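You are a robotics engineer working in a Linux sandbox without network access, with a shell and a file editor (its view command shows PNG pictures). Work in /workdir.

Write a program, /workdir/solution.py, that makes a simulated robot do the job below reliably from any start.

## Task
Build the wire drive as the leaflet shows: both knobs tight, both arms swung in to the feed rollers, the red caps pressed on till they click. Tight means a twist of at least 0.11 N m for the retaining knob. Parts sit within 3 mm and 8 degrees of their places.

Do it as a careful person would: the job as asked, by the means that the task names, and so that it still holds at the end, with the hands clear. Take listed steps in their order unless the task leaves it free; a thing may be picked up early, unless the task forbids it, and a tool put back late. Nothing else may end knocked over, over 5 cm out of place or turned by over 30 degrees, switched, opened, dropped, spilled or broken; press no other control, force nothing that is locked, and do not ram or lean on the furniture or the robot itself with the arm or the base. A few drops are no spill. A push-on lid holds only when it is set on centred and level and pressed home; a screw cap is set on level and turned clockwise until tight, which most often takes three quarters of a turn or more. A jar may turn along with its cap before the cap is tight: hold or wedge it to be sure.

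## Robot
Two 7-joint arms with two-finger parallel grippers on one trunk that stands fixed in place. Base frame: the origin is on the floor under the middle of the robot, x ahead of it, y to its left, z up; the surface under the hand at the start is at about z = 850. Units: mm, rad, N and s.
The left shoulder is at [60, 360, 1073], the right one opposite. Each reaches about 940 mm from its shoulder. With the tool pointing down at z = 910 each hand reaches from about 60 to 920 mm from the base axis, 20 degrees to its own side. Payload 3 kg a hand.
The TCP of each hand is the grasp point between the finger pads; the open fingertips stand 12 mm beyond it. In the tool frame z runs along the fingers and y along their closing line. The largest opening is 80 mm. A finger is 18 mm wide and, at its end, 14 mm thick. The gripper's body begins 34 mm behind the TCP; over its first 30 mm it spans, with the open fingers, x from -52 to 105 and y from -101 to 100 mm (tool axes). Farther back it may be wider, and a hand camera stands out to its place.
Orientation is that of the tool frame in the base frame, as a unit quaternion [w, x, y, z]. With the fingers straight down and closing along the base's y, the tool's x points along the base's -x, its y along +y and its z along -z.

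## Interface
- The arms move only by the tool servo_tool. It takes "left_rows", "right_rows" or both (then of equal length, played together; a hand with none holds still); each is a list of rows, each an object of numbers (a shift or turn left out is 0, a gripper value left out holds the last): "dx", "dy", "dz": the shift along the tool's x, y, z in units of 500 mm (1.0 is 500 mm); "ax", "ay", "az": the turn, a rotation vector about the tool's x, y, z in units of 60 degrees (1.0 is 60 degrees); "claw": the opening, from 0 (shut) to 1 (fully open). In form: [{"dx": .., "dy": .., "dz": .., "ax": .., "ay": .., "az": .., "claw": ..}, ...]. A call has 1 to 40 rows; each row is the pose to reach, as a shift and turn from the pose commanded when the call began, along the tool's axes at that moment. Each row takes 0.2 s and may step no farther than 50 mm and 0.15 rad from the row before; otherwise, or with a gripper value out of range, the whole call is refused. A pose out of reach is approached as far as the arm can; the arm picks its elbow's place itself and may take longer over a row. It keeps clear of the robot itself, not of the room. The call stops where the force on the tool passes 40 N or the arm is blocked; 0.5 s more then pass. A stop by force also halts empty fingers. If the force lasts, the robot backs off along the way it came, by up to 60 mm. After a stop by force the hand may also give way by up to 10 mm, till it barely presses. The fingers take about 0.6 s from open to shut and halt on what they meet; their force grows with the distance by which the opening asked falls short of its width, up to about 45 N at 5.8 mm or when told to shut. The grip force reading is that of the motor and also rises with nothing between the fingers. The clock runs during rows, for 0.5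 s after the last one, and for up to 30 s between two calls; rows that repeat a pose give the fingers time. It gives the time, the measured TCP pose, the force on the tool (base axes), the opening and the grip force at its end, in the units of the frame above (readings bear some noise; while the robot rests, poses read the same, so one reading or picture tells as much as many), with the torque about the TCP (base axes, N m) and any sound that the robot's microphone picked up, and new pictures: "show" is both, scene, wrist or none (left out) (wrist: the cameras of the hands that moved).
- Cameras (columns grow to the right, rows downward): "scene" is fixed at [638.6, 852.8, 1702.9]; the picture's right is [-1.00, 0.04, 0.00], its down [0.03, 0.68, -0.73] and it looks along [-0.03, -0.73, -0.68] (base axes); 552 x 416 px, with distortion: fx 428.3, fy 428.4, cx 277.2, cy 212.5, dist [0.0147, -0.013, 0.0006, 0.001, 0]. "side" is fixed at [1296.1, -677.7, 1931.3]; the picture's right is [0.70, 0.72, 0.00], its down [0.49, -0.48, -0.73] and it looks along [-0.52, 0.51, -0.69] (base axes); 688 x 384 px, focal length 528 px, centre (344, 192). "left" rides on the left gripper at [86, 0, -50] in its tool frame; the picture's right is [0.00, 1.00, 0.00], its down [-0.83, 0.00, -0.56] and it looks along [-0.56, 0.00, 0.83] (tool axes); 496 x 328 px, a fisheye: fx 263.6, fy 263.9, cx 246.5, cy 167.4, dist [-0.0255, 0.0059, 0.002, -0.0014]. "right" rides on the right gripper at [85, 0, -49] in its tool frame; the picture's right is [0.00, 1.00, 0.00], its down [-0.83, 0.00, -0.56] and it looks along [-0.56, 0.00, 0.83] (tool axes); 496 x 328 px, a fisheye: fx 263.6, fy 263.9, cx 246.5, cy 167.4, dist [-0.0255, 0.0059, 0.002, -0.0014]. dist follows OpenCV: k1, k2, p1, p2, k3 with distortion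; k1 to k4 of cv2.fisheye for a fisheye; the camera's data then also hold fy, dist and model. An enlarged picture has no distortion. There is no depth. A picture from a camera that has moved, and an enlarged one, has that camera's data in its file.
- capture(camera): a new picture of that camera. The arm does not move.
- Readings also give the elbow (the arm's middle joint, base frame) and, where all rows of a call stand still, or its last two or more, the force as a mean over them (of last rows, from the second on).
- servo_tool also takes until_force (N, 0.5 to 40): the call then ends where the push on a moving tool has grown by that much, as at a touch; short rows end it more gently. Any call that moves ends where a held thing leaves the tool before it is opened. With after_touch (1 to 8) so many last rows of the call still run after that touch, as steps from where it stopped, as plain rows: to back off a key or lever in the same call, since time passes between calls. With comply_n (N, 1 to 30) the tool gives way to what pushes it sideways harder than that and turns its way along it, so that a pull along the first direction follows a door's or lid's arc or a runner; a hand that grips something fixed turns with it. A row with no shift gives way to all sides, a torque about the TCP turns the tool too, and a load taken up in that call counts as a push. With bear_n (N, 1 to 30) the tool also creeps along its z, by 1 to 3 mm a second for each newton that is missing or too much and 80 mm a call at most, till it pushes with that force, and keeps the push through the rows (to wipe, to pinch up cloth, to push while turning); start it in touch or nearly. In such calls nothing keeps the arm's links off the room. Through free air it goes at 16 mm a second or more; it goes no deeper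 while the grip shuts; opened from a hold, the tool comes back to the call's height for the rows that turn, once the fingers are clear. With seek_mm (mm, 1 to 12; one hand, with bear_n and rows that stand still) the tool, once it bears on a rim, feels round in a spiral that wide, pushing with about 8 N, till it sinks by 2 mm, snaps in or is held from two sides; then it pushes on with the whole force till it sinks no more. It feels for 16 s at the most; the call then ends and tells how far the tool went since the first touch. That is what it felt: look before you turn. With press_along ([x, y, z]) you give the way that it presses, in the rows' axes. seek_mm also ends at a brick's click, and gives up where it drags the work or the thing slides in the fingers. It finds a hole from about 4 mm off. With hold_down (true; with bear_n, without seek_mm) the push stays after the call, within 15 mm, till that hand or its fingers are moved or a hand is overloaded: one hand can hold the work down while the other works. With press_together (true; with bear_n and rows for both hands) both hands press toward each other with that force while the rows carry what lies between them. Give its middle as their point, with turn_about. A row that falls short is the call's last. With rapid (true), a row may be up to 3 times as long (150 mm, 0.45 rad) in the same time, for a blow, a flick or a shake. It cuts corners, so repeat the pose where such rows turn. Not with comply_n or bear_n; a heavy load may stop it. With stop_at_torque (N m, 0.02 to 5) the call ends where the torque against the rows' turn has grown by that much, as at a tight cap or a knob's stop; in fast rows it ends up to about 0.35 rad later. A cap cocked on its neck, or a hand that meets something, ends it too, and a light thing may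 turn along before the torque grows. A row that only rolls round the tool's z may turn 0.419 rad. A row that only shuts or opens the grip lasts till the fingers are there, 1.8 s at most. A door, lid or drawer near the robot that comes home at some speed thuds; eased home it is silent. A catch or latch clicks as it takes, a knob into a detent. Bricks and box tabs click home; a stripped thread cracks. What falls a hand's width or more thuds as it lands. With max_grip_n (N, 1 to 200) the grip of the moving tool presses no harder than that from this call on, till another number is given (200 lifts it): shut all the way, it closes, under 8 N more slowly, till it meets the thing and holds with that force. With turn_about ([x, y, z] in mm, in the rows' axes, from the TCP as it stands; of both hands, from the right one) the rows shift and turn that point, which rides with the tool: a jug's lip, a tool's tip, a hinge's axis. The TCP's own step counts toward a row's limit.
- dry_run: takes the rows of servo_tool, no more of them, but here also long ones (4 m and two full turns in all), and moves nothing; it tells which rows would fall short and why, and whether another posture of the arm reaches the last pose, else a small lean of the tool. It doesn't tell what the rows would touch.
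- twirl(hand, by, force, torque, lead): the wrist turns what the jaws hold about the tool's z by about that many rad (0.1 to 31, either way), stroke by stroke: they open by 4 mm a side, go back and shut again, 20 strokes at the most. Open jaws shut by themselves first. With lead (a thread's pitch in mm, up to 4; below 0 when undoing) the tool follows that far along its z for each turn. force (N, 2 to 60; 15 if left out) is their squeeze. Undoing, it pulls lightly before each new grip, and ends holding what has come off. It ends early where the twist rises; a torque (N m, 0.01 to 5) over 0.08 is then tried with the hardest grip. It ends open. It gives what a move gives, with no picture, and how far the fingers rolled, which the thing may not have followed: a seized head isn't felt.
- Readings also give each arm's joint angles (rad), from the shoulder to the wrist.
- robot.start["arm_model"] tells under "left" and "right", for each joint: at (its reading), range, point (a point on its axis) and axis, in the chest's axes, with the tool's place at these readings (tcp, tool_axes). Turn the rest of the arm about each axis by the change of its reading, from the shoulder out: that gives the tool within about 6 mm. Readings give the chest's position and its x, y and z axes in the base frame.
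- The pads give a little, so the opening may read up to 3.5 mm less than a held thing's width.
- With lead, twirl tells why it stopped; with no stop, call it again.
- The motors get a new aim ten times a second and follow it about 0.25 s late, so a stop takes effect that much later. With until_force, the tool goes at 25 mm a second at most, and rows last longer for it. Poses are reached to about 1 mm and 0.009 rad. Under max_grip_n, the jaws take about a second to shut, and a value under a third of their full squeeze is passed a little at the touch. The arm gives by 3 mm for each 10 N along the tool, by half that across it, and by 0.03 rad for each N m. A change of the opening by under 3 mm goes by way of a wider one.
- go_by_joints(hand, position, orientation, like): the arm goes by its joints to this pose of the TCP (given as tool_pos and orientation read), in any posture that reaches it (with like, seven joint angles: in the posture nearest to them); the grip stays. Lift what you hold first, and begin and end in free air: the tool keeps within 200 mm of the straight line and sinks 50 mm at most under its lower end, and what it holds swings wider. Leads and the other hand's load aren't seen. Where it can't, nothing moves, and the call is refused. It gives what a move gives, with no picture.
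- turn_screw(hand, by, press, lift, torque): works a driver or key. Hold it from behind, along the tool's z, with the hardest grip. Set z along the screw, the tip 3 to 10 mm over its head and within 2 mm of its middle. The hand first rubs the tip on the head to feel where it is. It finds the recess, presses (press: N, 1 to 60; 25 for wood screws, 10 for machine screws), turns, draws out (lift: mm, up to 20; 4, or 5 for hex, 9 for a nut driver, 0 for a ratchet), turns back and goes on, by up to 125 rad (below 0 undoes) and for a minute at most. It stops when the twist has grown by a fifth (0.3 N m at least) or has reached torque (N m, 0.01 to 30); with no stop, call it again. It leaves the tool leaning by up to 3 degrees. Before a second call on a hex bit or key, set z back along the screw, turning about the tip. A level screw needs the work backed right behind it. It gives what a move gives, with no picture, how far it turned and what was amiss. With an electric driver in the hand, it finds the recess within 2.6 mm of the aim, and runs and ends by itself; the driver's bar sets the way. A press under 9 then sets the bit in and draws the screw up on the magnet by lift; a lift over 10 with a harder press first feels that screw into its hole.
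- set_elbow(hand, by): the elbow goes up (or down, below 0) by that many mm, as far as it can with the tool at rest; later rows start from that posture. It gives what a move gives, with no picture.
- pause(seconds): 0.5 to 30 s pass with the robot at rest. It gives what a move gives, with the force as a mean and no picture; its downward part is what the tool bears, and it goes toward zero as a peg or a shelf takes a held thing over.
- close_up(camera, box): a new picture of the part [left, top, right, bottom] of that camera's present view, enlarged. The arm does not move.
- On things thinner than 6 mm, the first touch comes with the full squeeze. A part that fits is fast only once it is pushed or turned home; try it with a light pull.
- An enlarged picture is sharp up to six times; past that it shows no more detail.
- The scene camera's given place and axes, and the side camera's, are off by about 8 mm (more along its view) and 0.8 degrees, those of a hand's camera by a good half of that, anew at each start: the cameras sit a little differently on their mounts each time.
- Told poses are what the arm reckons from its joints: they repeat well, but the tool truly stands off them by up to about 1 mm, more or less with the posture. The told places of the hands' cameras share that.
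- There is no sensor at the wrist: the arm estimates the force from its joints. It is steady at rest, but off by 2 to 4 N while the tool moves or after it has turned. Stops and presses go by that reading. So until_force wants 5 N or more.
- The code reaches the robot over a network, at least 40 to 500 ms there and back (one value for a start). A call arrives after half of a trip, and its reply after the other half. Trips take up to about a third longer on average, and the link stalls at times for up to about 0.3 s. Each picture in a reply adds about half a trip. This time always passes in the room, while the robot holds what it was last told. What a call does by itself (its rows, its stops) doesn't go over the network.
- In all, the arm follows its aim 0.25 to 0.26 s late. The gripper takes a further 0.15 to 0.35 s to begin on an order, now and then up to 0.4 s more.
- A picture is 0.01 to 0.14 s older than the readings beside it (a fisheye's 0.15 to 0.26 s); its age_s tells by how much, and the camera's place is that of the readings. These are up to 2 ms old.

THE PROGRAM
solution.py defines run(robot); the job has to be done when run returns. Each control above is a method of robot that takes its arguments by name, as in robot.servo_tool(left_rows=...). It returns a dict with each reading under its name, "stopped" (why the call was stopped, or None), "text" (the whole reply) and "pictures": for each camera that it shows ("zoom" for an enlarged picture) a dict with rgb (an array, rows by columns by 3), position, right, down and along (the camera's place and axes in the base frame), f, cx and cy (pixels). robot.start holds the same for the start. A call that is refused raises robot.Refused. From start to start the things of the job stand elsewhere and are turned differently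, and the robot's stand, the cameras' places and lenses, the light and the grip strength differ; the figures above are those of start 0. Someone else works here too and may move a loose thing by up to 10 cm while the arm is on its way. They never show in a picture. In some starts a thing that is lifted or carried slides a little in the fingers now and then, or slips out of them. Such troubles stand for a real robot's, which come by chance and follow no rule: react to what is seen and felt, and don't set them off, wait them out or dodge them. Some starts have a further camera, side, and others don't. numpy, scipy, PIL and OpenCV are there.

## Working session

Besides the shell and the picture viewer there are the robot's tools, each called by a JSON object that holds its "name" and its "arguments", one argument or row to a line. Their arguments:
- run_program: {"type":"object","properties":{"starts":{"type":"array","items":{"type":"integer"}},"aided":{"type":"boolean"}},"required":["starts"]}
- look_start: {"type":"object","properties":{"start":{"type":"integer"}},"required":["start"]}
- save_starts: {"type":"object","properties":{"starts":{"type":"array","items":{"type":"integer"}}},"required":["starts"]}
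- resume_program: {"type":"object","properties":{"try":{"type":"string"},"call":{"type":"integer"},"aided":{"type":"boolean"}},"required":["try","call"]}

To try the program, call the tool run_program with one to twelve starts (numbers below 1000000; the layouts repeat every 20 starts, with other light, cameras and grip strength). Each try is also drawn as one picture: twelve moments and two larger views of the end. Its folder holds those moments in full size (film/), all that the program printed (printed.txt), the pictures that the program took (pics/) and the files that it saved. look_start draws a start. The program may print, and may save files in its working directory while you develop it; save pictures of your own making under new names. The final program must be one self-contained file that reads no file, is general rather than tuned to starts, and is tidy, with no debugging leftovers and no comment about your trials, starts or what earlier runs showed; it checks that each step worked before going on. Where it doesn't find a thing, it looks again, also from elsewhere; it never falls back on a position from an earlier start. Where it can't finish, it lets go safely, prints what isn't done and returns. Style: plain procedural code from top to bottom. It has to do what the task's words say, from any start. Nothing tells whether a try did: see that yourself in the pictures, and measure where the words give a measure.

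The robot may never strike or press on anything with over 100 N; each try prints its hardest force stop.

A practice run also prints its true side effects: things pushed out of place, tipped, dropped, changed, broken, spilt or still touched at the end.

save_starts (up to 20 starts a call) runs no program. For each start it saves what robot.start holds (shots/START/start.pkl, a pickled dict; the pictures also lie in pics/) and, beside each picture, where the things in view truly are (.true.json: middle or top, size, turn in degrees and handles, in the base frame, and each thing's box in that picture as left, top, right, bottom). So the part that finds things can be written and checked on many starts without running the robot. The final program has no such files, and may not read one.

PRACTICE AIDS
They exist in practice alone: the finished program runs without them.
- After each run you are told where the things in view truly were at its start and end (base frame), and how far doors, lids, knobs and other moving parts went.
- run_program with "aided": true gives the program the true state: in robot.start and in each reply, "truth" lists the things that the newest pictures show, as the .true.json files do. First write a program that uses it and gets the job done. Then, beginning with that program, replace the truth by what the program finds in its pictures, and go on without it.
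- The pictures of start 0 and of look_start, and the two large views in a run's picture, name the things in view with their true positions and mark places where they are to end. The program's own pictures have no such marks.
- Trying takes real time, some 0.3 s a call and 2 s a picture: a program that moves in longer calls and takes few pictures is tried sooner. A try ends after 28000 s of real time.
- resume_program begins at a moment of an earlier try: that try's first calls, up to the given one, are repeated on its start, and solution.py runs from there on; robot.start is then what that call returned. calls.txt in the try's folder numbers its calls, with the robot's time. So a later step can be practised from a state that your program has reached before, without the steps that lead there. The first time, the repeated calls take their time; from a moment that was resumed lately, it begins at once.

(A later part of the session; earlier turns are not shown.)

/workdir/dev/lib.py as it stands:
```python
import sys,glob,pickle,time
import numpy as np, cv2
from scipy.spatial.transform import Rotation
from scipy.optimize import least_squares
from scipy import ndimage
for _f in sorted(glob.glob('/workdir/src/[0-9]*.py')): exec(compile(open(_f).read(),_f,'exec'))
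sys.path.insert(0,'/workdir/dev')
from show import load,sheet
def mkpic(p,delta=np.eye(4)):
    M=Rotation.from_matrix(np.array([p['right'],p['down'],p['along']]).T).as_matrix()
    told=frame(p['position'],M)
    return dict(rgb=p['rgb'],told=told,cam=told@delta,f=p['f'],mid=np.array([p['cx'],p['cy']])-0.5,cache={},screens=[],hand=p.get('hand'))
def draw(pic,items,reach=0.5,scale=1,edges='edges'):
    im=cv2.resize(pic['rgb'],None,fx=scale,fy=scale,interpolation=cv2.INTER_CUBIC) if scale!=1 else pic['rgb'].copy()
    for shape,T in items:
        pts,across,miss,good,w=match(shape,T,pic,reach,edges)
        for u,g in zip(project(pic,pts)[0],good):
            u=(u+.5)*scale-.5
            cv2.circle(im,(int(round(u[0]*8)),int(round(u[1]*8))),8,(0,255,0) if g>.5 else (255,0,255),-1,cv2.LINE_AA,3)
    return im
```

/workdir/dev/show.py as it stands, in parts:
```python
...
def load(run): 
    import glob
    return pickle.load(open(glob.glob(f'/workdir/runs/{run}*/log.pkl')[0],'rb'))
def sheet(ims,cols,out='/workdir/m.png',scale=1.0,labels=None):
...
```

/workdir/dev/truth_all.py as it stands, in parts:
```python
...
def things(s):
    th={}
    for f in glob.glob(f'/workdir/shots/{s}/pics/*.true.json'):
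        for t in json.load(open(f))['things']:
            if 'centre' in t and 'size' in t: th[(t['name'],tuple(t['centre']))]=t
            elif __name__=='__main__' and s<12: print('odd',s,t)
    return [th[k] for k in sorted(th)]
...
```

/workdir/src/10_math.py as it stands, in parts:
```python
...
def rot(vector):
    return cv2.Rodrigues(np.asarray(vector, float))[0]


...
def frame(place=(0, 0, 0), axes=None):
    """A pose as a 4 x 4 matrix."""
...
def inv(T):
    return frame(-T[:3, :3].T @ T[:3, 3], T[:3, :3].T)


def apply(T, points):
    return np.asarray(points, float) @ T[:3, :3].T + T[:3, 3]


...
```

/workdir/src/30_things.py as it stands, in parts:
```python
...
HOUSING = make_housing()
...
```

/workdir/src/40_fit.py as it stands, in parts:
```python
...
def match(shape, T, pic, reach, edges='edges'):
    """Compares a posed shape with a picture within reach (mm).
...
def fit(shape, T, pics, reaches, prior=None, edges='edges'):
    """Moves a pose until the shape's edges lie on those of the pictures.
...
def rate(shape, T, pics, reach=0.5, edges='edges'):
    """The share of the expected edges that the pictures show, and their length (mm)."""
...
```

```bash
cd /workdir/dev && cat geo.py show.py truth_all.py | head -80; cat ../runs/007_start26/printed.txt | cut -c1-260; cat > c.py <<'E'
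from lib import *
np.set_printoptions(precision=2,suppress=True,linewidth=200)
def observe(pics,H0):
    obs=[]
    for pic in pics:
        T=fit(HOUSING,H0,[pic],[10,8,6,4,3,2],edges='rough'); T=fit(HOUSING,T,[pic],[1.5,1,1,.7,.7,.7])
        pts,ac,miss,good,w=match(HOUSING,T,pic,.7)
        C=inv(pic['cam']); obs.append((pic,apply(inv(T),pts),apply(C,pts),ac@C[:3,:3].T,miss,np.sqrt(good*w/np.sum(good*w)),T))
    return obs
def calib(obs,H0,key,tilt=False):
    def res(x):
        D=frame(x[:3],rot(x[3:6])); H=frame(H0[:3,3]+x[6:9],rot([*(x[9:11] if tilt else [0,0]),x[11]])); out=[]
        for pic,loc,pc,ac,miss,w,T in obs: out.append(w*(((apply(inv(key(pic)@D)@H,loc)-pc)*ac).sum(1)-miss))
        return np.concatenate(out+[x[:3]*.01,x[3:6]*1,x[9:11]*100])
    r=least_squares(res,np.zeros(12),x_scale=[1]*3+[.005]*3+[1]*3+[.005]*3); x=r.x
    print('mount',x[:3],np.degrees(x[3:6]),'H',H0[:3,3]+x[6:9],np.degrees(x[9:]),'rms',np.sqrt(2*r.cost/len(obs)).round(2))
    D=frame(x[:3],rot(x[3:6]))
    print('    ',*[((key(o[0])@D@inv(o[0]['cam'])@o[6])[:3,3]-H0[:3,3]-x[6:9]) for o in obs])
for run,H in (('007_start26',(662,17,900)),('007_start32',(662,117,900))):
    L=load(run); E=L[-1]
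    for h in('left','right'):
        o=observe([p for p in L[:-1] if p['tag']=='H' and p['hand']==h],frame(H))
        print(run,h,[round(rate(HOUSING,a[6],[a[0]])[0],2) for a in o])
        calib(o,frame(H),lambda p:p['told'])
        calib(o,frame(H),lambda p:p['tool']@E['mount'][h])
sheet([draw(a[0],[(HOUSING,a[6])]) for a in o],4)
E
python c.py
```

```text
from lib import *
np.set_printoptions(precision=2,suppress=True,linewidth=170)
def vis_index(shape,T,pic):
    pts=in_view(shape,T,pic)[0]
    from scipy.spatial import cKDTree
    return cKDTree(apply(T,shape['edges'][:,:3])).query(pts)[1]
def geofit(make,P,free,groups,reaches,prior_w=0.3,verbose=True):
    """groups: list of [T, [pics]]; the pose of each group and the free params are fitted"""
    P=dict(P); P0=dict(P)
    for reach in reaches:
        sh=make(P); D=[]
        for k in free:
            for e in (1e-4,-1e-4):
                s2=make({**P,k:P[k]+e})
                if len(s2['edges'])==len(sh['edges']): D.append((s2['edges'][:,:3]-sh['edges'][:,:3])/e); break
        D=np.array(D); n=len(free)+6*len(groups); A=np.eye(n)*0.01; b=np.zeros(n)
        for gi,g in enumerate(groups):
            T=g[0]; o=len(free)+6*gi; A[o+3:o+6,o+3:o+6]+=np.eye(3)*30
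            for pic in g[1]:
                pts,ac,miss,good,w=match(sh,T,pic,reach)
                if not len(pts): continue
                idx=vis_index(sh,T,pic)
                J=np.zeros((len(pts),n)); J[:,:len(free)]=np.einsum('knj,nj->nk',D[:,idx],ac@T[:3,:3])
                J[:,o:o+3]=ac; J[:,o+3:o+6]=np.cross(pts-T[:3,3],ac)
                ww=w*good*(pic['f']/np.median(project(pic,pts)[1])/4)**2; A+=J.T@(J*ww[:,None]); b+=J.T@(ww*miss)
        for i,k in enumerate(free): A[i,i]+=prior_w; b[i]+=prior_w*(P0[k]-P[k])
        x=np.linalg.solve(A,b)
        for i,k in enumerate(free): P[k]+=x[i]
        for gi,g in enumerate(groups):
            c=x[len(free)+6*gi:][:6]; g[0]=frame(g[0][:3,3]+c[:3],rot(c[3:])@g[0][:3,:3])
    if verbose: print({k:round(float(P[k]),2) for k in free})
    return P
import pickle,sys,numpy as np,cv2
def load(run): 
    import glob
    return pickle.load(open(glob.glob(f'/workdir/runs/{run}*/log.pkl')[0],'rb'))
def sheet(ims,cols,out='/workdir/m.png',scale=1.0,labels=None):
    ims=[cv2.resize(i,None,fx=scale,fy=scale,interpolation=cv2.INTER_AREA if scale<1 else cv2.INTER_CUBIC) if scale!=1 else i for i in ims]
    h=max(i.shape[0] for i in ims); w=max(i.shape[1] for i in ims); rows=(len(ims)+cols-1)//cols
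    W=np.zeros((h*rows,w*cols,3),np.uint8)
    for k,i in enumerate(ims):
        if i.ndim==2: i=np.dstack([i]*3)
        y,x=h*(k//cols),w*(k%cols); W[y:y+i.shape[0],x:x+i.shape[1]]=i
        cv2.putText(W,str(labels[k] if labels else k),(x+3,y+14),0,0.45,(255,255,0),1,cv2.LINE_AA)
    cv2.imwrite(out,W[:,:,::-1])
if __name__=='__main__':
    L=load(sys.argv[1]); idx=eval(sys.argv[2]) if sys.argv[2]!='all' else range(len(L))
    sheet([L[i]['rgb'] for i in idx],int(sys.argv[3]),scale=float(sys.argv[4]) if len(sys.argv)>4 else 1,labels=[f"{i} {L[i]['tag']}" for i in idx])
import json,glob
def things(s):
    th={}
    for f in glob.glob(f'/workdir/shots/{s}/pics/*.true.json'):
        for t in json.load(open(f))['things']:
            if 'centre' in t and 'size' in t: th[(t['name'],tuple(t['centre']))]=t
            elif __name__=='__main__' and s<12: print('odd',s,t)
    return [th[k] for k in sorted(th)]
if __name__=='__main__':
  for s in range(20):
    T=things(s)
    print(s,len(T),' | '.join(f"{t['name'][:13]} {t['centre']} y{t['yaw']:.0f} t{t['tilt']}".replace('.0','') for t in T if t.get('tilt') or 'housing' in t['name']))
  import numpy as np
  P=np.array([t['centre'] for s in range(20) for t in things(s) if max(t['size'])<90 and 'fixture' not in t['name']])
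  print(P.min(0),P.max(0))
left 90 5 0 miss [ 0.39 -1.06  0.03] pic [ 0.6   0.55 -0.05] [0.43 0.47 0.1  1.46 0.04 1.21 1.57] [0.44 0.47 0.1  1.46 0.05 1.21 1.56]
left 90 5 25 miss [ 0.28  0.25 -0.14] pic [0.23 0.33 0.27] [0.43 0.1  0.11 2.17 0.16 0.43 1.44] [0.41 0.1  0.13 2.17 0.15 0.43 1.44]
left 0 -18 0 miss [-0.26 -0.26 -0.34] pic [-0.18 -0.2   0.04] [ 0.41  0.15  0.11  2.09 -0.03  0.58  0.02] [ 0.31  0.16  0.22  2.09 -0.06  0.59  0.04]
left 0 10 0 miss [-0.34  0.27  0.22] pic [-0.12  0.08 -0.17] [ 0.45  0.61  0.11  1.2  -0.06  1.51  0.03] [ 0.38  0.61  0.2   1.2  -0.11  1.51  0.06]
left -90 5 0 miss [ 0.31 -0.24  0.53] pic [-0.68  0.36 -0.11] [ 0.44  0.46  0.1   1.47 -0.14  1.22 -1.51] [ 0.2   0.5   0.41  1.45 -0.3   1.24 -1.43]
left -90 5 25 miss [-0.18  0.42 -0.34] pic [-0.81  0.18 -0.22] [ 0.38  0.1   0.12  2.17 -0.21  0.44 -1.4 ] [ 0.08  0.11  0.42  2.17 -0.29  0.45 -1.35]
left -180 5 0 miss [-0.54 -0.61  0.03] pic [-0.21  0.68 -0.23] [ 0.43  0.46  0.1   1.49 -0.05  1.1  -3.11] [ 0.03  0.54  0.63  1.48 -0.34  1.14 -2.96]
left -180 34 0 miss [0.28 0.3  0.15] pic [-0.03  0.56 -0.21] [ 0.4   0.09  0.11  2.26 -0.03  0.19 -3.12] [-0.2   0.13  0.7   2.25 -0.25  0.2  -2.96]
right 90 5 0 miss [ 1.61 -0.01  0.68] pic [-0.42 -0.53 -0.29] [0.47 0.53 0.11 1.36 0.03 1.25 1.57] [ 0.31  0.55  0.33  1.35 -0.09  1.26  1.64]
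right 90 5 25 miss [-0.06 -0.15  0.33] pic [-0.57 -0.17 -0.42] [0.46 0.15 0.12 2.11 0.14 0.45 1.45] [0.2  0.16 0.38 2.11 0.06 0.45 1.51]
right 0 -18 0 miss [-0.01  0.06 -0.51] pic [ 0.35 -0.65  0.09] [ 0.45  0.2   0.12  2.03 -0.04  0.6   0.02] [ 0.08  0.23  0.49  2.03 -0.17  0.6   0.12]
right 0 10 0 miss [-0.43 -0.48 -0.05] pic [ 0.78  0.14 -0.06] [ 0.49  0.69  0.11  1.06 -0.07  1.57  0.03] [ 0.3   0.73  0.43  1.05 -0.27  1.59  0.12]
right -90 5 0 miss [0.59 0.11 0.48] pic [ 0.83  0.83 -0.14] [ 0.48  0.54  0.11  1.35 -0.15  1.26 -1.51] [ 0.08  0.64  0.69  1.32 -0.48  1.34 -1.34]
right -90 5 25 miss [ 0.36 -0.35  0.34] pic [ 0.56  0.8  -0.01] [ 0.42  0.15  0.12  2.11 -0.22  0.46 -1.4 ] [-0.2   0.21  0.76  2.09 -0.46  0.5  -1.24]
right -180 5 0 miss [-0.61  0.89 -1.12] pic [-0.07  1.27  0.1 ] [ 0.48  0.53  0.11  1.38 -0.06  1.15 -3.11] [-0.09  0.73  0.94  1.36 -0.62  1.26 -2.84]
right -180 34 0 miss [-0.02 -0.2   0.85] pic [-0.34  1.08  0.08] [ 0.44  0.14  0.11  2.2  -0.05  0.21 -3.1 ] [-0.53  0.31  1.08  2.15 -0.71  0.31 -2.63]
left hand would fall short: row 1, 2 (row 1: the arm is stretched; short by 126.0 mm and 0.0 rad; another posture of the arm reaches the last pose)
007_start26 left [0.35, 0.52, 0.23, 0.63, 0.7, 0.39, 0.56, 0.64]
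mount [ 1.92  1.01 -7.89] [ 0.28 -1.03  1.08] H [662.38  17.76 898.21] [ 0.    0.   -1.28] rms 1.04
     [0.16 1.85 4.16] [ 0.15  0.21 -0.3 ] [-0.26 -1.38 -0.27] [ 0.09 -0.12 -0.34] [-0.2  -1.39 -0.21] [ 0.32  3.16 -0.2 ] [-1.02 -0.53 -0.72] [-0.03 -1.33 -0.75]
mount [ 1.4   1.66 -7.72] [ 0.43 -1.05  1.17] H [662.34  17.27 898.19] [ 0.   0.  -1.4] rms 1.06
     [-0.04  1.64  4.12] [ 0.23  0.28 -0.53] [-0.4  -1.57 -0.34] [ 0.25 -0.38 -0.26] [-0.19 -1.43 -0.15] [ 0.52  3.26 -0.25] [-1.01 -0.19 -0.53] [-0.   -0.99 -0.75]
007_start26 right [0.64, 0.56, 0.22, 0.64, 0.7, 0.53, 0.61, 0.7]
mount [-1.2   0.2  -4.21] [ 0.51  0.32 -0.02] H [662.29  18.6  897.96] [0.   0.   0.17] rms 0.58
     [-0.09 -1.01 -0.01] [ 0.47 -0.45 -0.06] [-0.52  0.22  0.18] [ 0.52 -0.31 -0.23] [0.05 0.2  0.3 ] [0.03 0.06 0.61] [0.11 0.13 0.76] [-0.19  0.19  0.3 ]
mount [-1.89  0.73 -5.06] [ 0.6   0.28 -0.03] H [661.73  17.96 898.8 ] [0.  0.  0.1] rms 0.57
     [-0.06 -0.59  0.33] [ 0.52 -0.35 -0.12] [-0.36  0.46 -0.09] [ 0.36 -0.48 -0.14] [0.35 0.1  0.45] [0.18 0.09 0.87] [-0.05 -0.02  0.72] [-0.36 -0.03 -0.02]
007_start32 left [0.37, 0.53, 0.41, 0.65, 0.71, 0.62, 0.56, 0.67]
mount [-3.74  3.16  3.91] [0.06 0.11 0.44] H [661.87 117.11 898.54] [ 0.    0.   -0.25] rms 0.56
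     [0.32 0.91 2.89] [ 0.07  0.04 -0.53] [ 0.77  0.27 -0.56] [-0.32  0.1  -0.33] [-0.04 -0.07  0.04] [-0.05 -0.14  0.41] [ 0.32 -0.1  -0.09] [ 0.13 -0.27 -0.48]
mount [-4.52  3.88  4.12] [0.13 0.23 0.32] H [662.05 116.97 898.51] [ 0.    0.   -0.07] rms 0.56
     [0.41 1.03 3.03] [-0.12  0.12 -0.41] [ 0.73  0.08 -0.64] [-0.29 -0.26 -0.12] [-0.18 -0.3  -0.08] [0.25 0.39 0.57] [ 0.09  0.04 -0.33] [ 0.01 -0.41 -0.57]
007_start32 right [0.69, 0.52, 0.28, 0.69, 0.55, 0.69, 0.73]
mount [1.14 0.05 5.29] [0.21 0.7  0.15] H [662.27 117.29 897.4 ] [ 0.    0.   -0.22] rms 0.7
     [ 0.35 -1.31  0.17] [ 0.57 -0.43 -0.12] [-1.59  0.14  1.08] [0.38 0.47 0.29] [0.41 0.51 0.56] [ 0.07 -0.29  0.49] [-0.26  0.54 -0.2 ]
mount [1.03 0.02 4.76] [0.16 0.71 0.26] H [661.92 117.19 897.9 ] [ 0.    0.   -0.32] rms 0.67
     [ 0.22 -1.17  0.11] [ 0.78 -0.49 -0.05] [-1.58  0.12  1.28] [0.46 0.38 0.15] [0.33 0.51 0.57] [-0.04 -0.17  0.3 ] [-0.21  0.26 -0.11]
```

View /workdir/m.png

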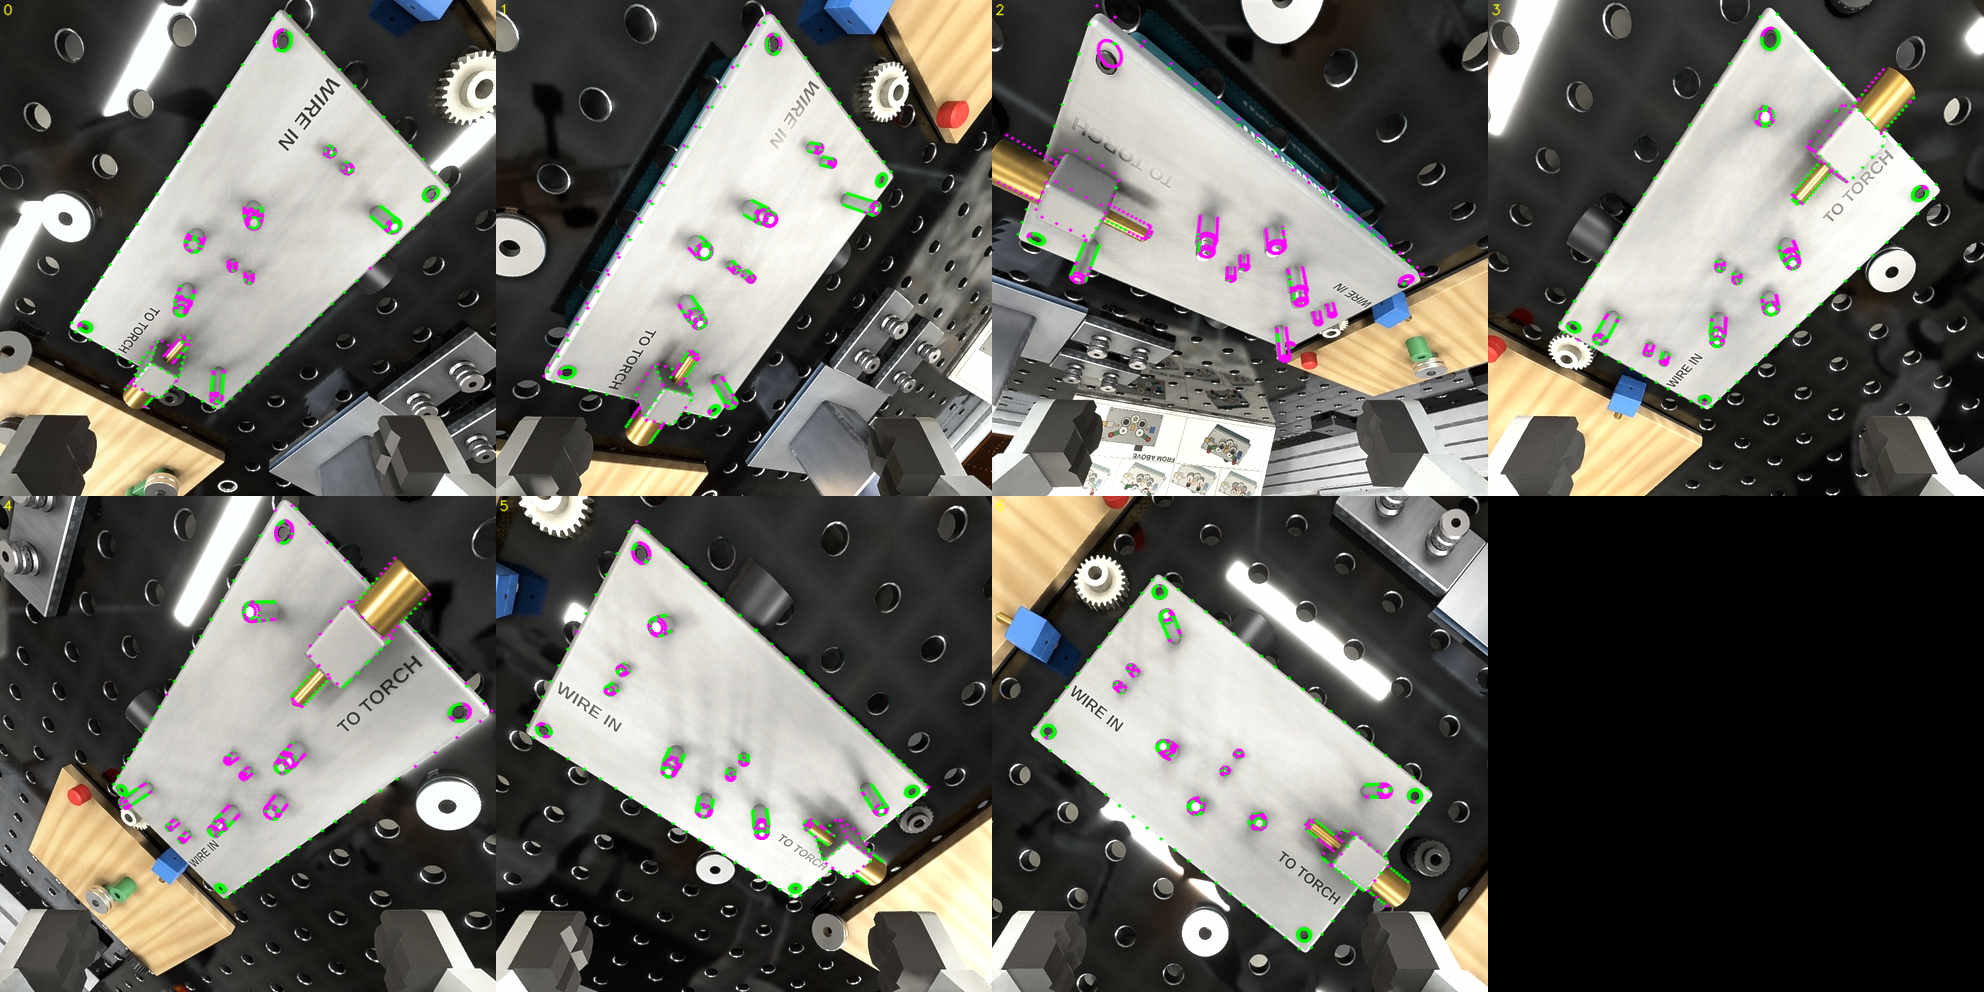

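```bash
cd /workdir/dev && cat > c.py <<'E'
from lib import *
np.set_printoptions(precision=2,suppress=True,linewidth=200)
def calib(pics,H,key,zw=0,show=True):
    D=np.eye(4); H0=H.copy()
    for rnd,(reaches,edges) in enumerate([([12,10,8,6,4,3,2],'rough'),([4,3,2,1.5],'rough'),([1.5,1,.7,.7],'edges'),([1,.7,.7],'edges')]):
        obs=[]
        for pic in pics:
            pic['cam']=key(pic)@D
            T=fit(HOUSING,H,[pic],reaches,edges=edges)
            pts,ac,miss,good,w=match(HOUSING,T,pic,reaches[-1],edges)
            C=inv(pic['cam']); obs.append((pic,apply(inv(T),pts),apply(C,pts),ac@C[:3,:3].T,miss,np.sqrt(good*w/np.sum(good*w)),T))
        def res(x):
            D=frame(x[:3],rot(x[3:6])); H=frame(H0[:3,3]+x[6:9],rot([0,0,x[9]])); out=[]
            for pic,loc,pc,ac,miss,w,T in obs: out.append(w*(((apply(inv(key(pic)@D)@H,loc)-pc)*ac).sum(1)-miss))
            return np.concatenate(out+[x[:3]*.01,x[3:6]*1,x[8:9]*zw])
        r=least_squares(res,np.zeros(10),x_scale=[1]*3+[.005]*3+[1]*3+[.005]); x=r.x
        D=frame(x[:3],rot(x[3:6])); H=frame(H0[:3,3]+x[6:9],rot([0,0,x[9]]))
    print('mount',x[:3],np.degrees(x[3:6]),'H',H0[:3,3]+x[6:9],np.degrees(x[9:]),'rms',np.sqrt(2*r.cost/len(obs)).round(2),'TCP in cam',apply(inv(E['mount'][h]@D),[0,0,0]))
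    if show:print('    ',*[((key(o[0])@D@inv(o[0]['cam'])@o[6])[:3,3]-H0[:3,3]-x[6:9]) for o in obs],[round(rate(HOUSING,o[6],[o[0]])[0],2) for o in obs])
for run,H in (('007_start26',(662,17,900)),('007_start32',(662,117,900))):
    L=load(run); E=L[-1]
    for h in('left','right'):
        P=[p for p in L[:-1] if p['tag']=='H' and p['hand']==h]
        print(run,h)
        calib(P,frame(H),lambda p:p['told'])
        calib(P,frame(H),lambda p:p['tool']@E['mount'][h])
        Q=[p for p in P if p['view'] in [(90,5,0),(-90,5,0),(-180,5,0),(0,10,0)]]
        calib(Q,frame(H),lambda p:p['told'],10,0)
        calib(Q,frame(H),lambda p:p['tool']@E['mount'][h],10,0)
E
python c.py
```

```text
007_start26 left
mount [-2.06  0.4  -9.95] [ 0.03 -0.08 -0.11] H [662.12  17.35 899.75] [0.02] rms 0.33 TCP in cam [  1.77  42.64 100.55]
     [0.06 0.29 0.55] [-0.24  0.27  0.08] [ 0.39 -0.11  0.01] [-0.24  0.15  0.12] [ 0.02 -0.25  0.18] [-0.11  0.14  0.1 ] [ 0.05 -0.02 -0.29] [ 0.08 -0.34 -0.3 ] [0.62, 0.52, 0.38, 0.63, 0.7, 0.55, 0.55, 0.64]
mount [-2.53  1.07 -9.76] [ 0.2  -0.12  0.01] H [662.1   16.86 899.64] [-0.15] rms 0.31 TCP in cam [  2.4   42.26 100.24]
     [-0.18  0.1   0.63] [-0.19  0.34 -0.08] [ 0.32 -0.27 -0.07] [-0.1  -0.06  0.24] [ 0.02 -0.28  0.32] [0.07 0.23 0.11] [ 0.06  0.29 -0.06] [ 0.1  -0.03 -0.22] [0.62, 0.52, 0.38, 0.63, 0.7, 0.55, 0.55, 0.64]
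mount [ -4.23   0.41 -10.1 ] [-0.01  0.54 -1.45] H [662.14  17.39 900.  ] [1.51] rms 0.31 TCP in cam [  1.85  42.62 100.76]
mount [-0.33  0.83 -9.99] [ 0.13 -0.72  1.1 ] H [662.1   16.82 900.  ] [-1.41] rms 0.28 TCP in cam [  2.07  42.36 100.51]
007_start26 right
mount [ 0.5  -1.95 -4.94] [ 0.   -0.03 -0.07] H [662.3   18.45 898.68] [0.23] rms 0.33 TCP in cam [-1.28 45.   94.75]
     [-0.06 -0.46 -0.3 ] [ 0.3  -0.03 -0.25] [0.01 0.   0.43] [ 0.16 -0.07 -0.45] [-0.02 -0.03  0.04] [-0.19 -0.24  0.28] [0.22 0.21 0.28] [-0.04  0.15  0.12] [0.64, 0.56, 0.46, 0.64, 0.7, 0.53, 0.58, 0.7]
mount [-0.34 -1.38 -5.69] [ 0.1  -0.03 -0.12] H [661.77  17.82 899.47] [0.2] rms 0.32 TCP in cam [-0.48 44.6  95.43]
     [-0.06 -0.11  0.03] [ 0.31  0.02 -0.33] [0.14 0.23 0.28] [-0.04 -0.23 -0.32] [ 0.26 -0.1   0.17] [-0.03 -0.18  0.46] [0.19 0.09 0.37] [-0.22 -0.04 -0.22] [0.64, 0.56, 0.46, 0.67, 0.7, 0.53, 0.61, 0.7]
mount [ 3.26 -1.64 -6.25] [-0.09 -0.76  1.22] H [662.36  18.46 900.  ] [-1.25] rms 0.3 TCP in cam [-1.8  44.61 96.17]
mount [ 1.99 -1.43 -6.08] [ 0.   -0.65  0.99] H [661.84  17.78 900.  ] [-1.08] rms 0.27 TCP in cam [-0.9  44.52 95.91]
007_start32 left
mount [-3.98  4.24  3.44] [0.25 0.14 0.42] H [661.72 117.11 898.88] [-0.28] rms 0.35 TCP in cam [ 3.63 39.17 86.8 ]
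     [-0.11  0.16 -0.18] [ 0.27  0.14 -0.32] [ 0.44  0.22 -0.05] [-0.12 -0.02 -0.04] [ 0.01 -0.05  0.34] [-0.24 -0.02  0.56] [0.44 0.   0.19] [ 0.03 -0.05 -0.27] [0.62, 0.54, 0.41, 0.65, 0.71, 0.62, 0.55, 0.66]
mount [-4.72  4.95  3.59] [0.31 0.26 0.31] H [661.89 116.99 898.92] [-0.14] rms 0.34 TCP in cam [ 4.13 38.55 86.61]
     [-0.02  0.23 -0.09] [ 0.11  0.18 -0.21] [ 0.37  0.03 -0.12] [-0.1  -0.33  0.13] [-0.11 -0.29  0.2 ] [0.03 0.48 0.7 ] [ 0.15  0.12 -0.05] [-0.09 -0.18 -0.37] [0.62, 0.54, 0.41, 0.65, 0.71, 0.62, 0.56, 0.66]
mount [-8.75  5.25  2.75] [ 0.26  1.66 -2.67] H [661.72 117.12 900.  ] [3.11] rms 0.35 TCP in cam [ 4.02 38.5  87.64]
mount [-8.33  5.72  2.73] [ 0.33  1.4  -1.88] H [661.85 116.92 900.  ] [2.34] rms 0.29 TCP in cam [ 4.53 38.05 87.6 ]
007_start32 right
mount [ 1.8  -1.77  4.48] [-0.19  0.68 -0.48] H [662.57 117.09 898.04] [0.36] rms 0.33 TCP in cam [-3.41 44.4  85.42]
     [ 0.02 -0.51  0.01] [ 0.1   0.17 -0.17] [-0.13  0.17  0.28] [0.11 0.08 0.16] [-0.01 -0.19  0.16] [ 0.3  -0.06  0.32] [-0.21  0.53 -0.16] [0.69, 0.52, 0.5, 0.69, 0.55, 0.69, 0.73]
mount [ 1.74 -1.77  3.99] [-0.23  0.67 -0.34] H [662.23 117.   898.5 ] [0.24] rms 0.31 TCP in cam [-3.24 44.34 85.96]
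     [-0.1  -0.4  -0.03] [ 0.26  0.13 -0.1 ] [-0.07  0.15  0.38] [ 0.17 -0.01  0.03] [-0.09 -0.16  0.19] [0.2  0.03 0.15] [-0.15  0.27 -0.08] [0.69, 0.52, 0.49, 0.69, 0.55, 0.69, 0.73]
mount [ 0.63 -1.15  2.8 ] [-0.25  1.07 -1.38] H [662.73 116.85 900.  ] [1.32] rms 0.29 TCP in cam [-3.54 43.65 87.14]
mount [ 0.58 -1.22  2.67] [-0.28  1.07 -1.18] H [662.33 116.8  900.  ] [1.17] rms 0.26 TCP in cam [-3.34 43.68 87.3 ]
```

```bash
cd /workdir/dev && python truth_all.py | cut -c1-330 | tail -22; python - <<'E'
from show import *
import glob
ims=[cv2.imread(f)[:,:,::-1] for s in (0,3) for f in sorted(glob.glob(f'/workdir/shots/{s}/pics/*s[ci]*.png'))]
sheet(ims,2,scale=1.3)
from truth_all import things
for t in things(3): print(t['name'],t['centre'],t['size'],t.get('yaw'),t.get('tilt'))
E
```

```text
11 13 inlet wire gu [655, 84, 863] y167 t90 | middle wire g [772, -531, 858] y146 t90 | pressure arm [736, -277, 870] y24 t26 | retaining kno [520, -472, 864] y95 t90
12 16 feed roller [560, -89, 868] y138 t53 | gear wheel [580, 523, 866] y104 t37 | inlet wire gu [644, 308, 868] y101 t9 | middle wire g [640, -326, 858] y22 t90 | retaining kno [704, -50, 859] y144 t180 | wire drive ho [675, 110, 890] y-90 t0
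13 16 gear wheel [669, 212, 867] y-125 t39 | pivot cap [479, 412, 860] y174 t90 | pressure arm [720, -423, 871] y125 t15 | retaining kno [657, -446, 859] y-80 t180 | wire drive ho [625, 10, 890] y-90 t0
14 16 gear wheel [595, 321, 867] y2 t41 | pressure arm [701, 344, 871] y-84 t14 | wire drive ho [675, -90, 890] y-90 t0
15 15 feed roller [596, -358, 865] y-129 t33 | gear wheel [479, 407, 864] y143 t26 | gear wheel [604, 475, 865] y-80 t33 | pressure arm [707, -127, 864] y-4 t13 | retaining kno [517, -406, 859] y43 t180
16 16 feed roller [516, -157, 864] y-168 t27 | inlet wire gu [584, 442, 863] y-1 t90 | pivot cap [400, 260, 858] y109 t180 | wire drive ho [575, 10, 890] y-90 t0
17 16 
18 16 gear wheel [639, 370, 868] y-174 t43 | gear wheel [719, 146, 863] y99 t24 | inlet wire gu [500, 250, 869] y-143 t90 | wire drive ho [675, -40, 890] y-90 t0
19 16 gear wheel [618, 470, 868] y134 t47 | pressure arm [663, 250, 871] y-158 t30 | wire drive ho [575, 60, 890] y-90 t0
odd 11 {'name': 'emergency stop knob', 'centre': [440.0, 533.0, 932.0], 'handles': [[440.0, 533.0, 935.0]], 'moves': 'slides', 'axis': [0.0, 0.0, -1.0], 'now': 0.0, 'shut_open': [0.0, 7.0], 'box': [526, 208, 542, 222]}
odd 11 {'name': 'axis far button', 'centre': [385.0, 612.0, 910.0], 'handles': [[385.0, 612.0, 914.0]], 'moves': 'slides', 'axis': [0.0, 0.0, -1.0], 'now': -0.0, 'shut_open': [0.0, 4.0], 'box': [563, 220, 572, 227]}
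odd 11 {'name': 'axis home button', 'centre': [385.0, 662.0, 910.0], 'handles': [[385.0, 662.0, 914.0]], 'moves': 'slides', 'axis': [0.0, 0.0, -1.0], 'now': -0.0, 'shut_open': [0.0, 4.0], 'box': [580, 230, 589, 238]}
odd 11 {'name': 'emergency stop knob', 'centre': [440.0, 533.0, 932.0], 'handles': [[440.0, 533.0, 935.0]], 'moves': 'slides', 'axis': [0.0, 0.0, -1.0], 'now': 0.0, 'shut_open': [0.0, 7.0]}
odd 11 {'name': 'axis far button', 'centre': [385.0, 612.0, 910.0], 'handles': [[385.0, 612.0, 914.0]], 'moves': 'slides', 'axis': [0.0, 0.0, -1.0], 'now': -0.0, 'shut_open': [0.0, 4.0]}
odd 11 {'name': 'axis home button', 'centre': [385.0, 662.0, 910.0], 'handles': [[385.0, 662.0, 914.0]], 'moves': 'slides', 'axis': [0.0, 0.0, -1.0], 'now': -0.0, 'shut_open': [0.0, 4.0]}
odd 11 {'name': 'emergency stop knob', 'centre': [440.0, 533.0, 932.0], 'handles': [[440.0, 533.0, 935.0]], 'moves': 'slides', 'axis': [0.0, 0.0, -1.0], 'now': 0.0, 'shut_open': [0.0, 7.0]}
odd 11 {'name': 'axis far button', 'centre': [385.0, 612.0, 910.0], 'handles': [[385.0, 612.0, 914.0]], 'moves': 'slides', 'axis': [0.0, 0.0, -1.0], 'now': -0.0, 'shut_open': [0.0, 4.0]}
odd 11 {'name': 'axis home button', 'centre': [385.0, 662.0, 910.0], 'handles': [[385.0, 662.0, 914.0]], 'moves': 'slides', 'axis': [0.0, 0.0, -1.0], 'now': -0.0, 'shut_open': [0.0, 4.0]}
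odd 11 {'name': 'emergency stop knob', 'centre': [440.0, 533.0, 932.0], 'handles': [[440.0, 533.0, 935.0]], 'moves': 'slides', 'axis': [0.0, 0.0, -1.0], 'now': 0.0, 'shut_open': [0.0, 7.0], 'box': [191, 92, 230, 129]}
odd 11 {'name': 'axis far button', 'centre': [385.0, 612.0, 910.0], 'handles': [[385.0, 612.0, 914.0]], 'moves': 'slides', 'axis': [0.0, 0.0, -1.0], 'now': -0.0, 'shut_open': [0.0, 4.0], 'box': [272, 47, 293, 67]}
odd 11 {'name': 'axis home button', 'centre': [385.0, 662.0, 910.0], 'handles': [[385.0, 662.0, 914.0]], 'moves': 'slides', 'axis': [0.0, 0.0, -1.0], 'now': -0.0, 'shut_open': [0.0, 4.0], 'box': [316, 49, 338, 70]}
[ 400. -531.  855.] [772. 537. 881.]
drive pinion [700.0, 351.0, 876.0] [37.0, 37.0, 20.0] -76.0 0
feed roller [550.0, -306.0, 872.0] [37.0, 37.0, 12.0] -41.0 0
feed roller [606.0, -375.0, 872.0] [37.0, 37.0, 12.0] -173.0 0
gear board [628.0, 323.0, 858.0] [200.0, 260.0, 16.0] -89.0 0
gear wheel [607.0, 192.0, 855.0] [41.0, 41.0, 10.0] -149.0 0
gear wheel [712.0, 242.0, 871.0] [41.0, 41.0, 10.0] 166.0 0
inlet wire guide [508.0, 161.0, 865.0] [38.0, 26.0, 30.0] 56.0 0
middle wire guide [491.0, -142.0, 865.0] [16.0, 26.0, 30.0] -76.0 0
pivot cap [467.0, 189.0, 858.0] [20.0, 20.0, 16.0] -131.0 180
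pivot cap [569.0, -257.0, 874.0] [20.0, 20.0, 16.0] 83.0 0
pressure arm [609.0, 449.0, 871.0] [81.0, 37.0, 24.0] -74.0 15
pressure arm [708.0, -262.0, 878.0] [81.0, 37.0, 24.0] -93.0 0
retaining knob [545.0, -432.0, 859.0] [28.0, 28.0, 18.0] -3.0 180
retaining knob [711.0, -153.0, 859.0] [28.0, 28.0, 18.0] -142.0 0
roller board [621.0, -298.0, 858.0] [200.0, 260.0, 16.0] -93.0 0
wire drive housing [625.0, 10.0, 890.0] [254.0, 166.0, 81.0] -90.0 0
```

View /workdir/m.png

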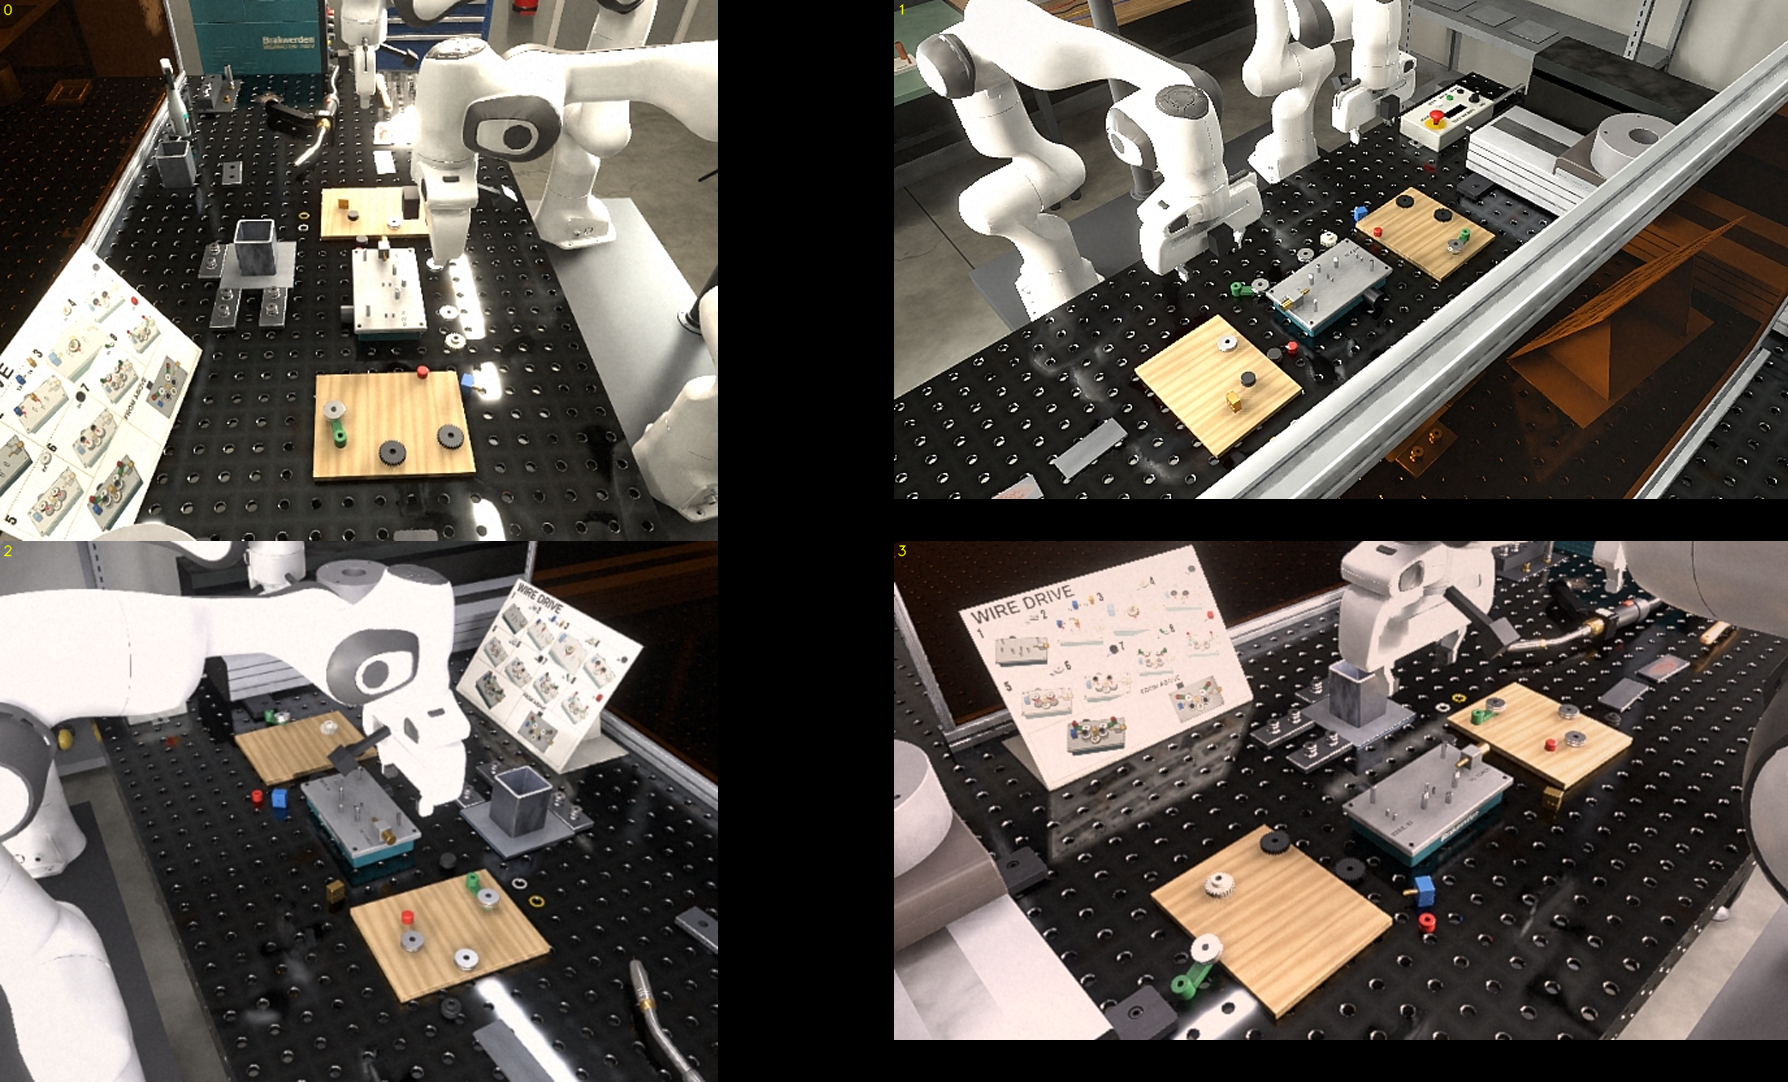

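```bash
cd /workdir/dev && python - <<'E'
from lib import *
L=load('005')
print([(i,p.get('tag')) for i,p in enumerate(L) if 'grip' in str(p.get('tag')) or 'fing' in str(p.get('tag'))], set(str(p.get('tag')) for p in L))
print(L[-2].keys())
E
ls ../runs; ls ../runs/005*/pics | tail -20
```

```text
[(24, 'grip'), (25, 'grip'), (26, 'grip'), (27, 'grip'), (28, 'grip'), (29, 'grip'), (30, 'grip'), (31, 'grip')] {'cap', 'knob', 'middle', 'grip', 'arm', 'inlet', 'roller', 'gear', 'pinion'}
dict_keys(['position', 'right', 'down', 'along', 'f', 'cx', 'cy', 'age_s', 'rgb', 'tool', 'hand', 'tag', 'truth', 'state', 'box'])
002_start0
003_start0
004_start0
005_start0
006_start21
006_start26
006_start31
006_start32
007_start26
007_start32
058_zoom.json
058_zoom.png
061_zoom.json
061_zoom.png
066_zoom.json
066_zoom.png
067_zoom.json
067_zoom.png
069_zoom.json
069_zoom.png
070_zoom.json
070_zoom.png
073_zoom.json
073_zoom.png
074_zoom.json
074_zoom.png
076_zoom.json
076_zoom.png
077_zoom.json
077_zoom.png
```

```bash
cd /workdir/dev && python - <<'E'
from lib import *
L=load('005')
sheet([p['rgb'] for p in L[24:32]],4,scale=0.9)
E
```

```text
(no output)
```

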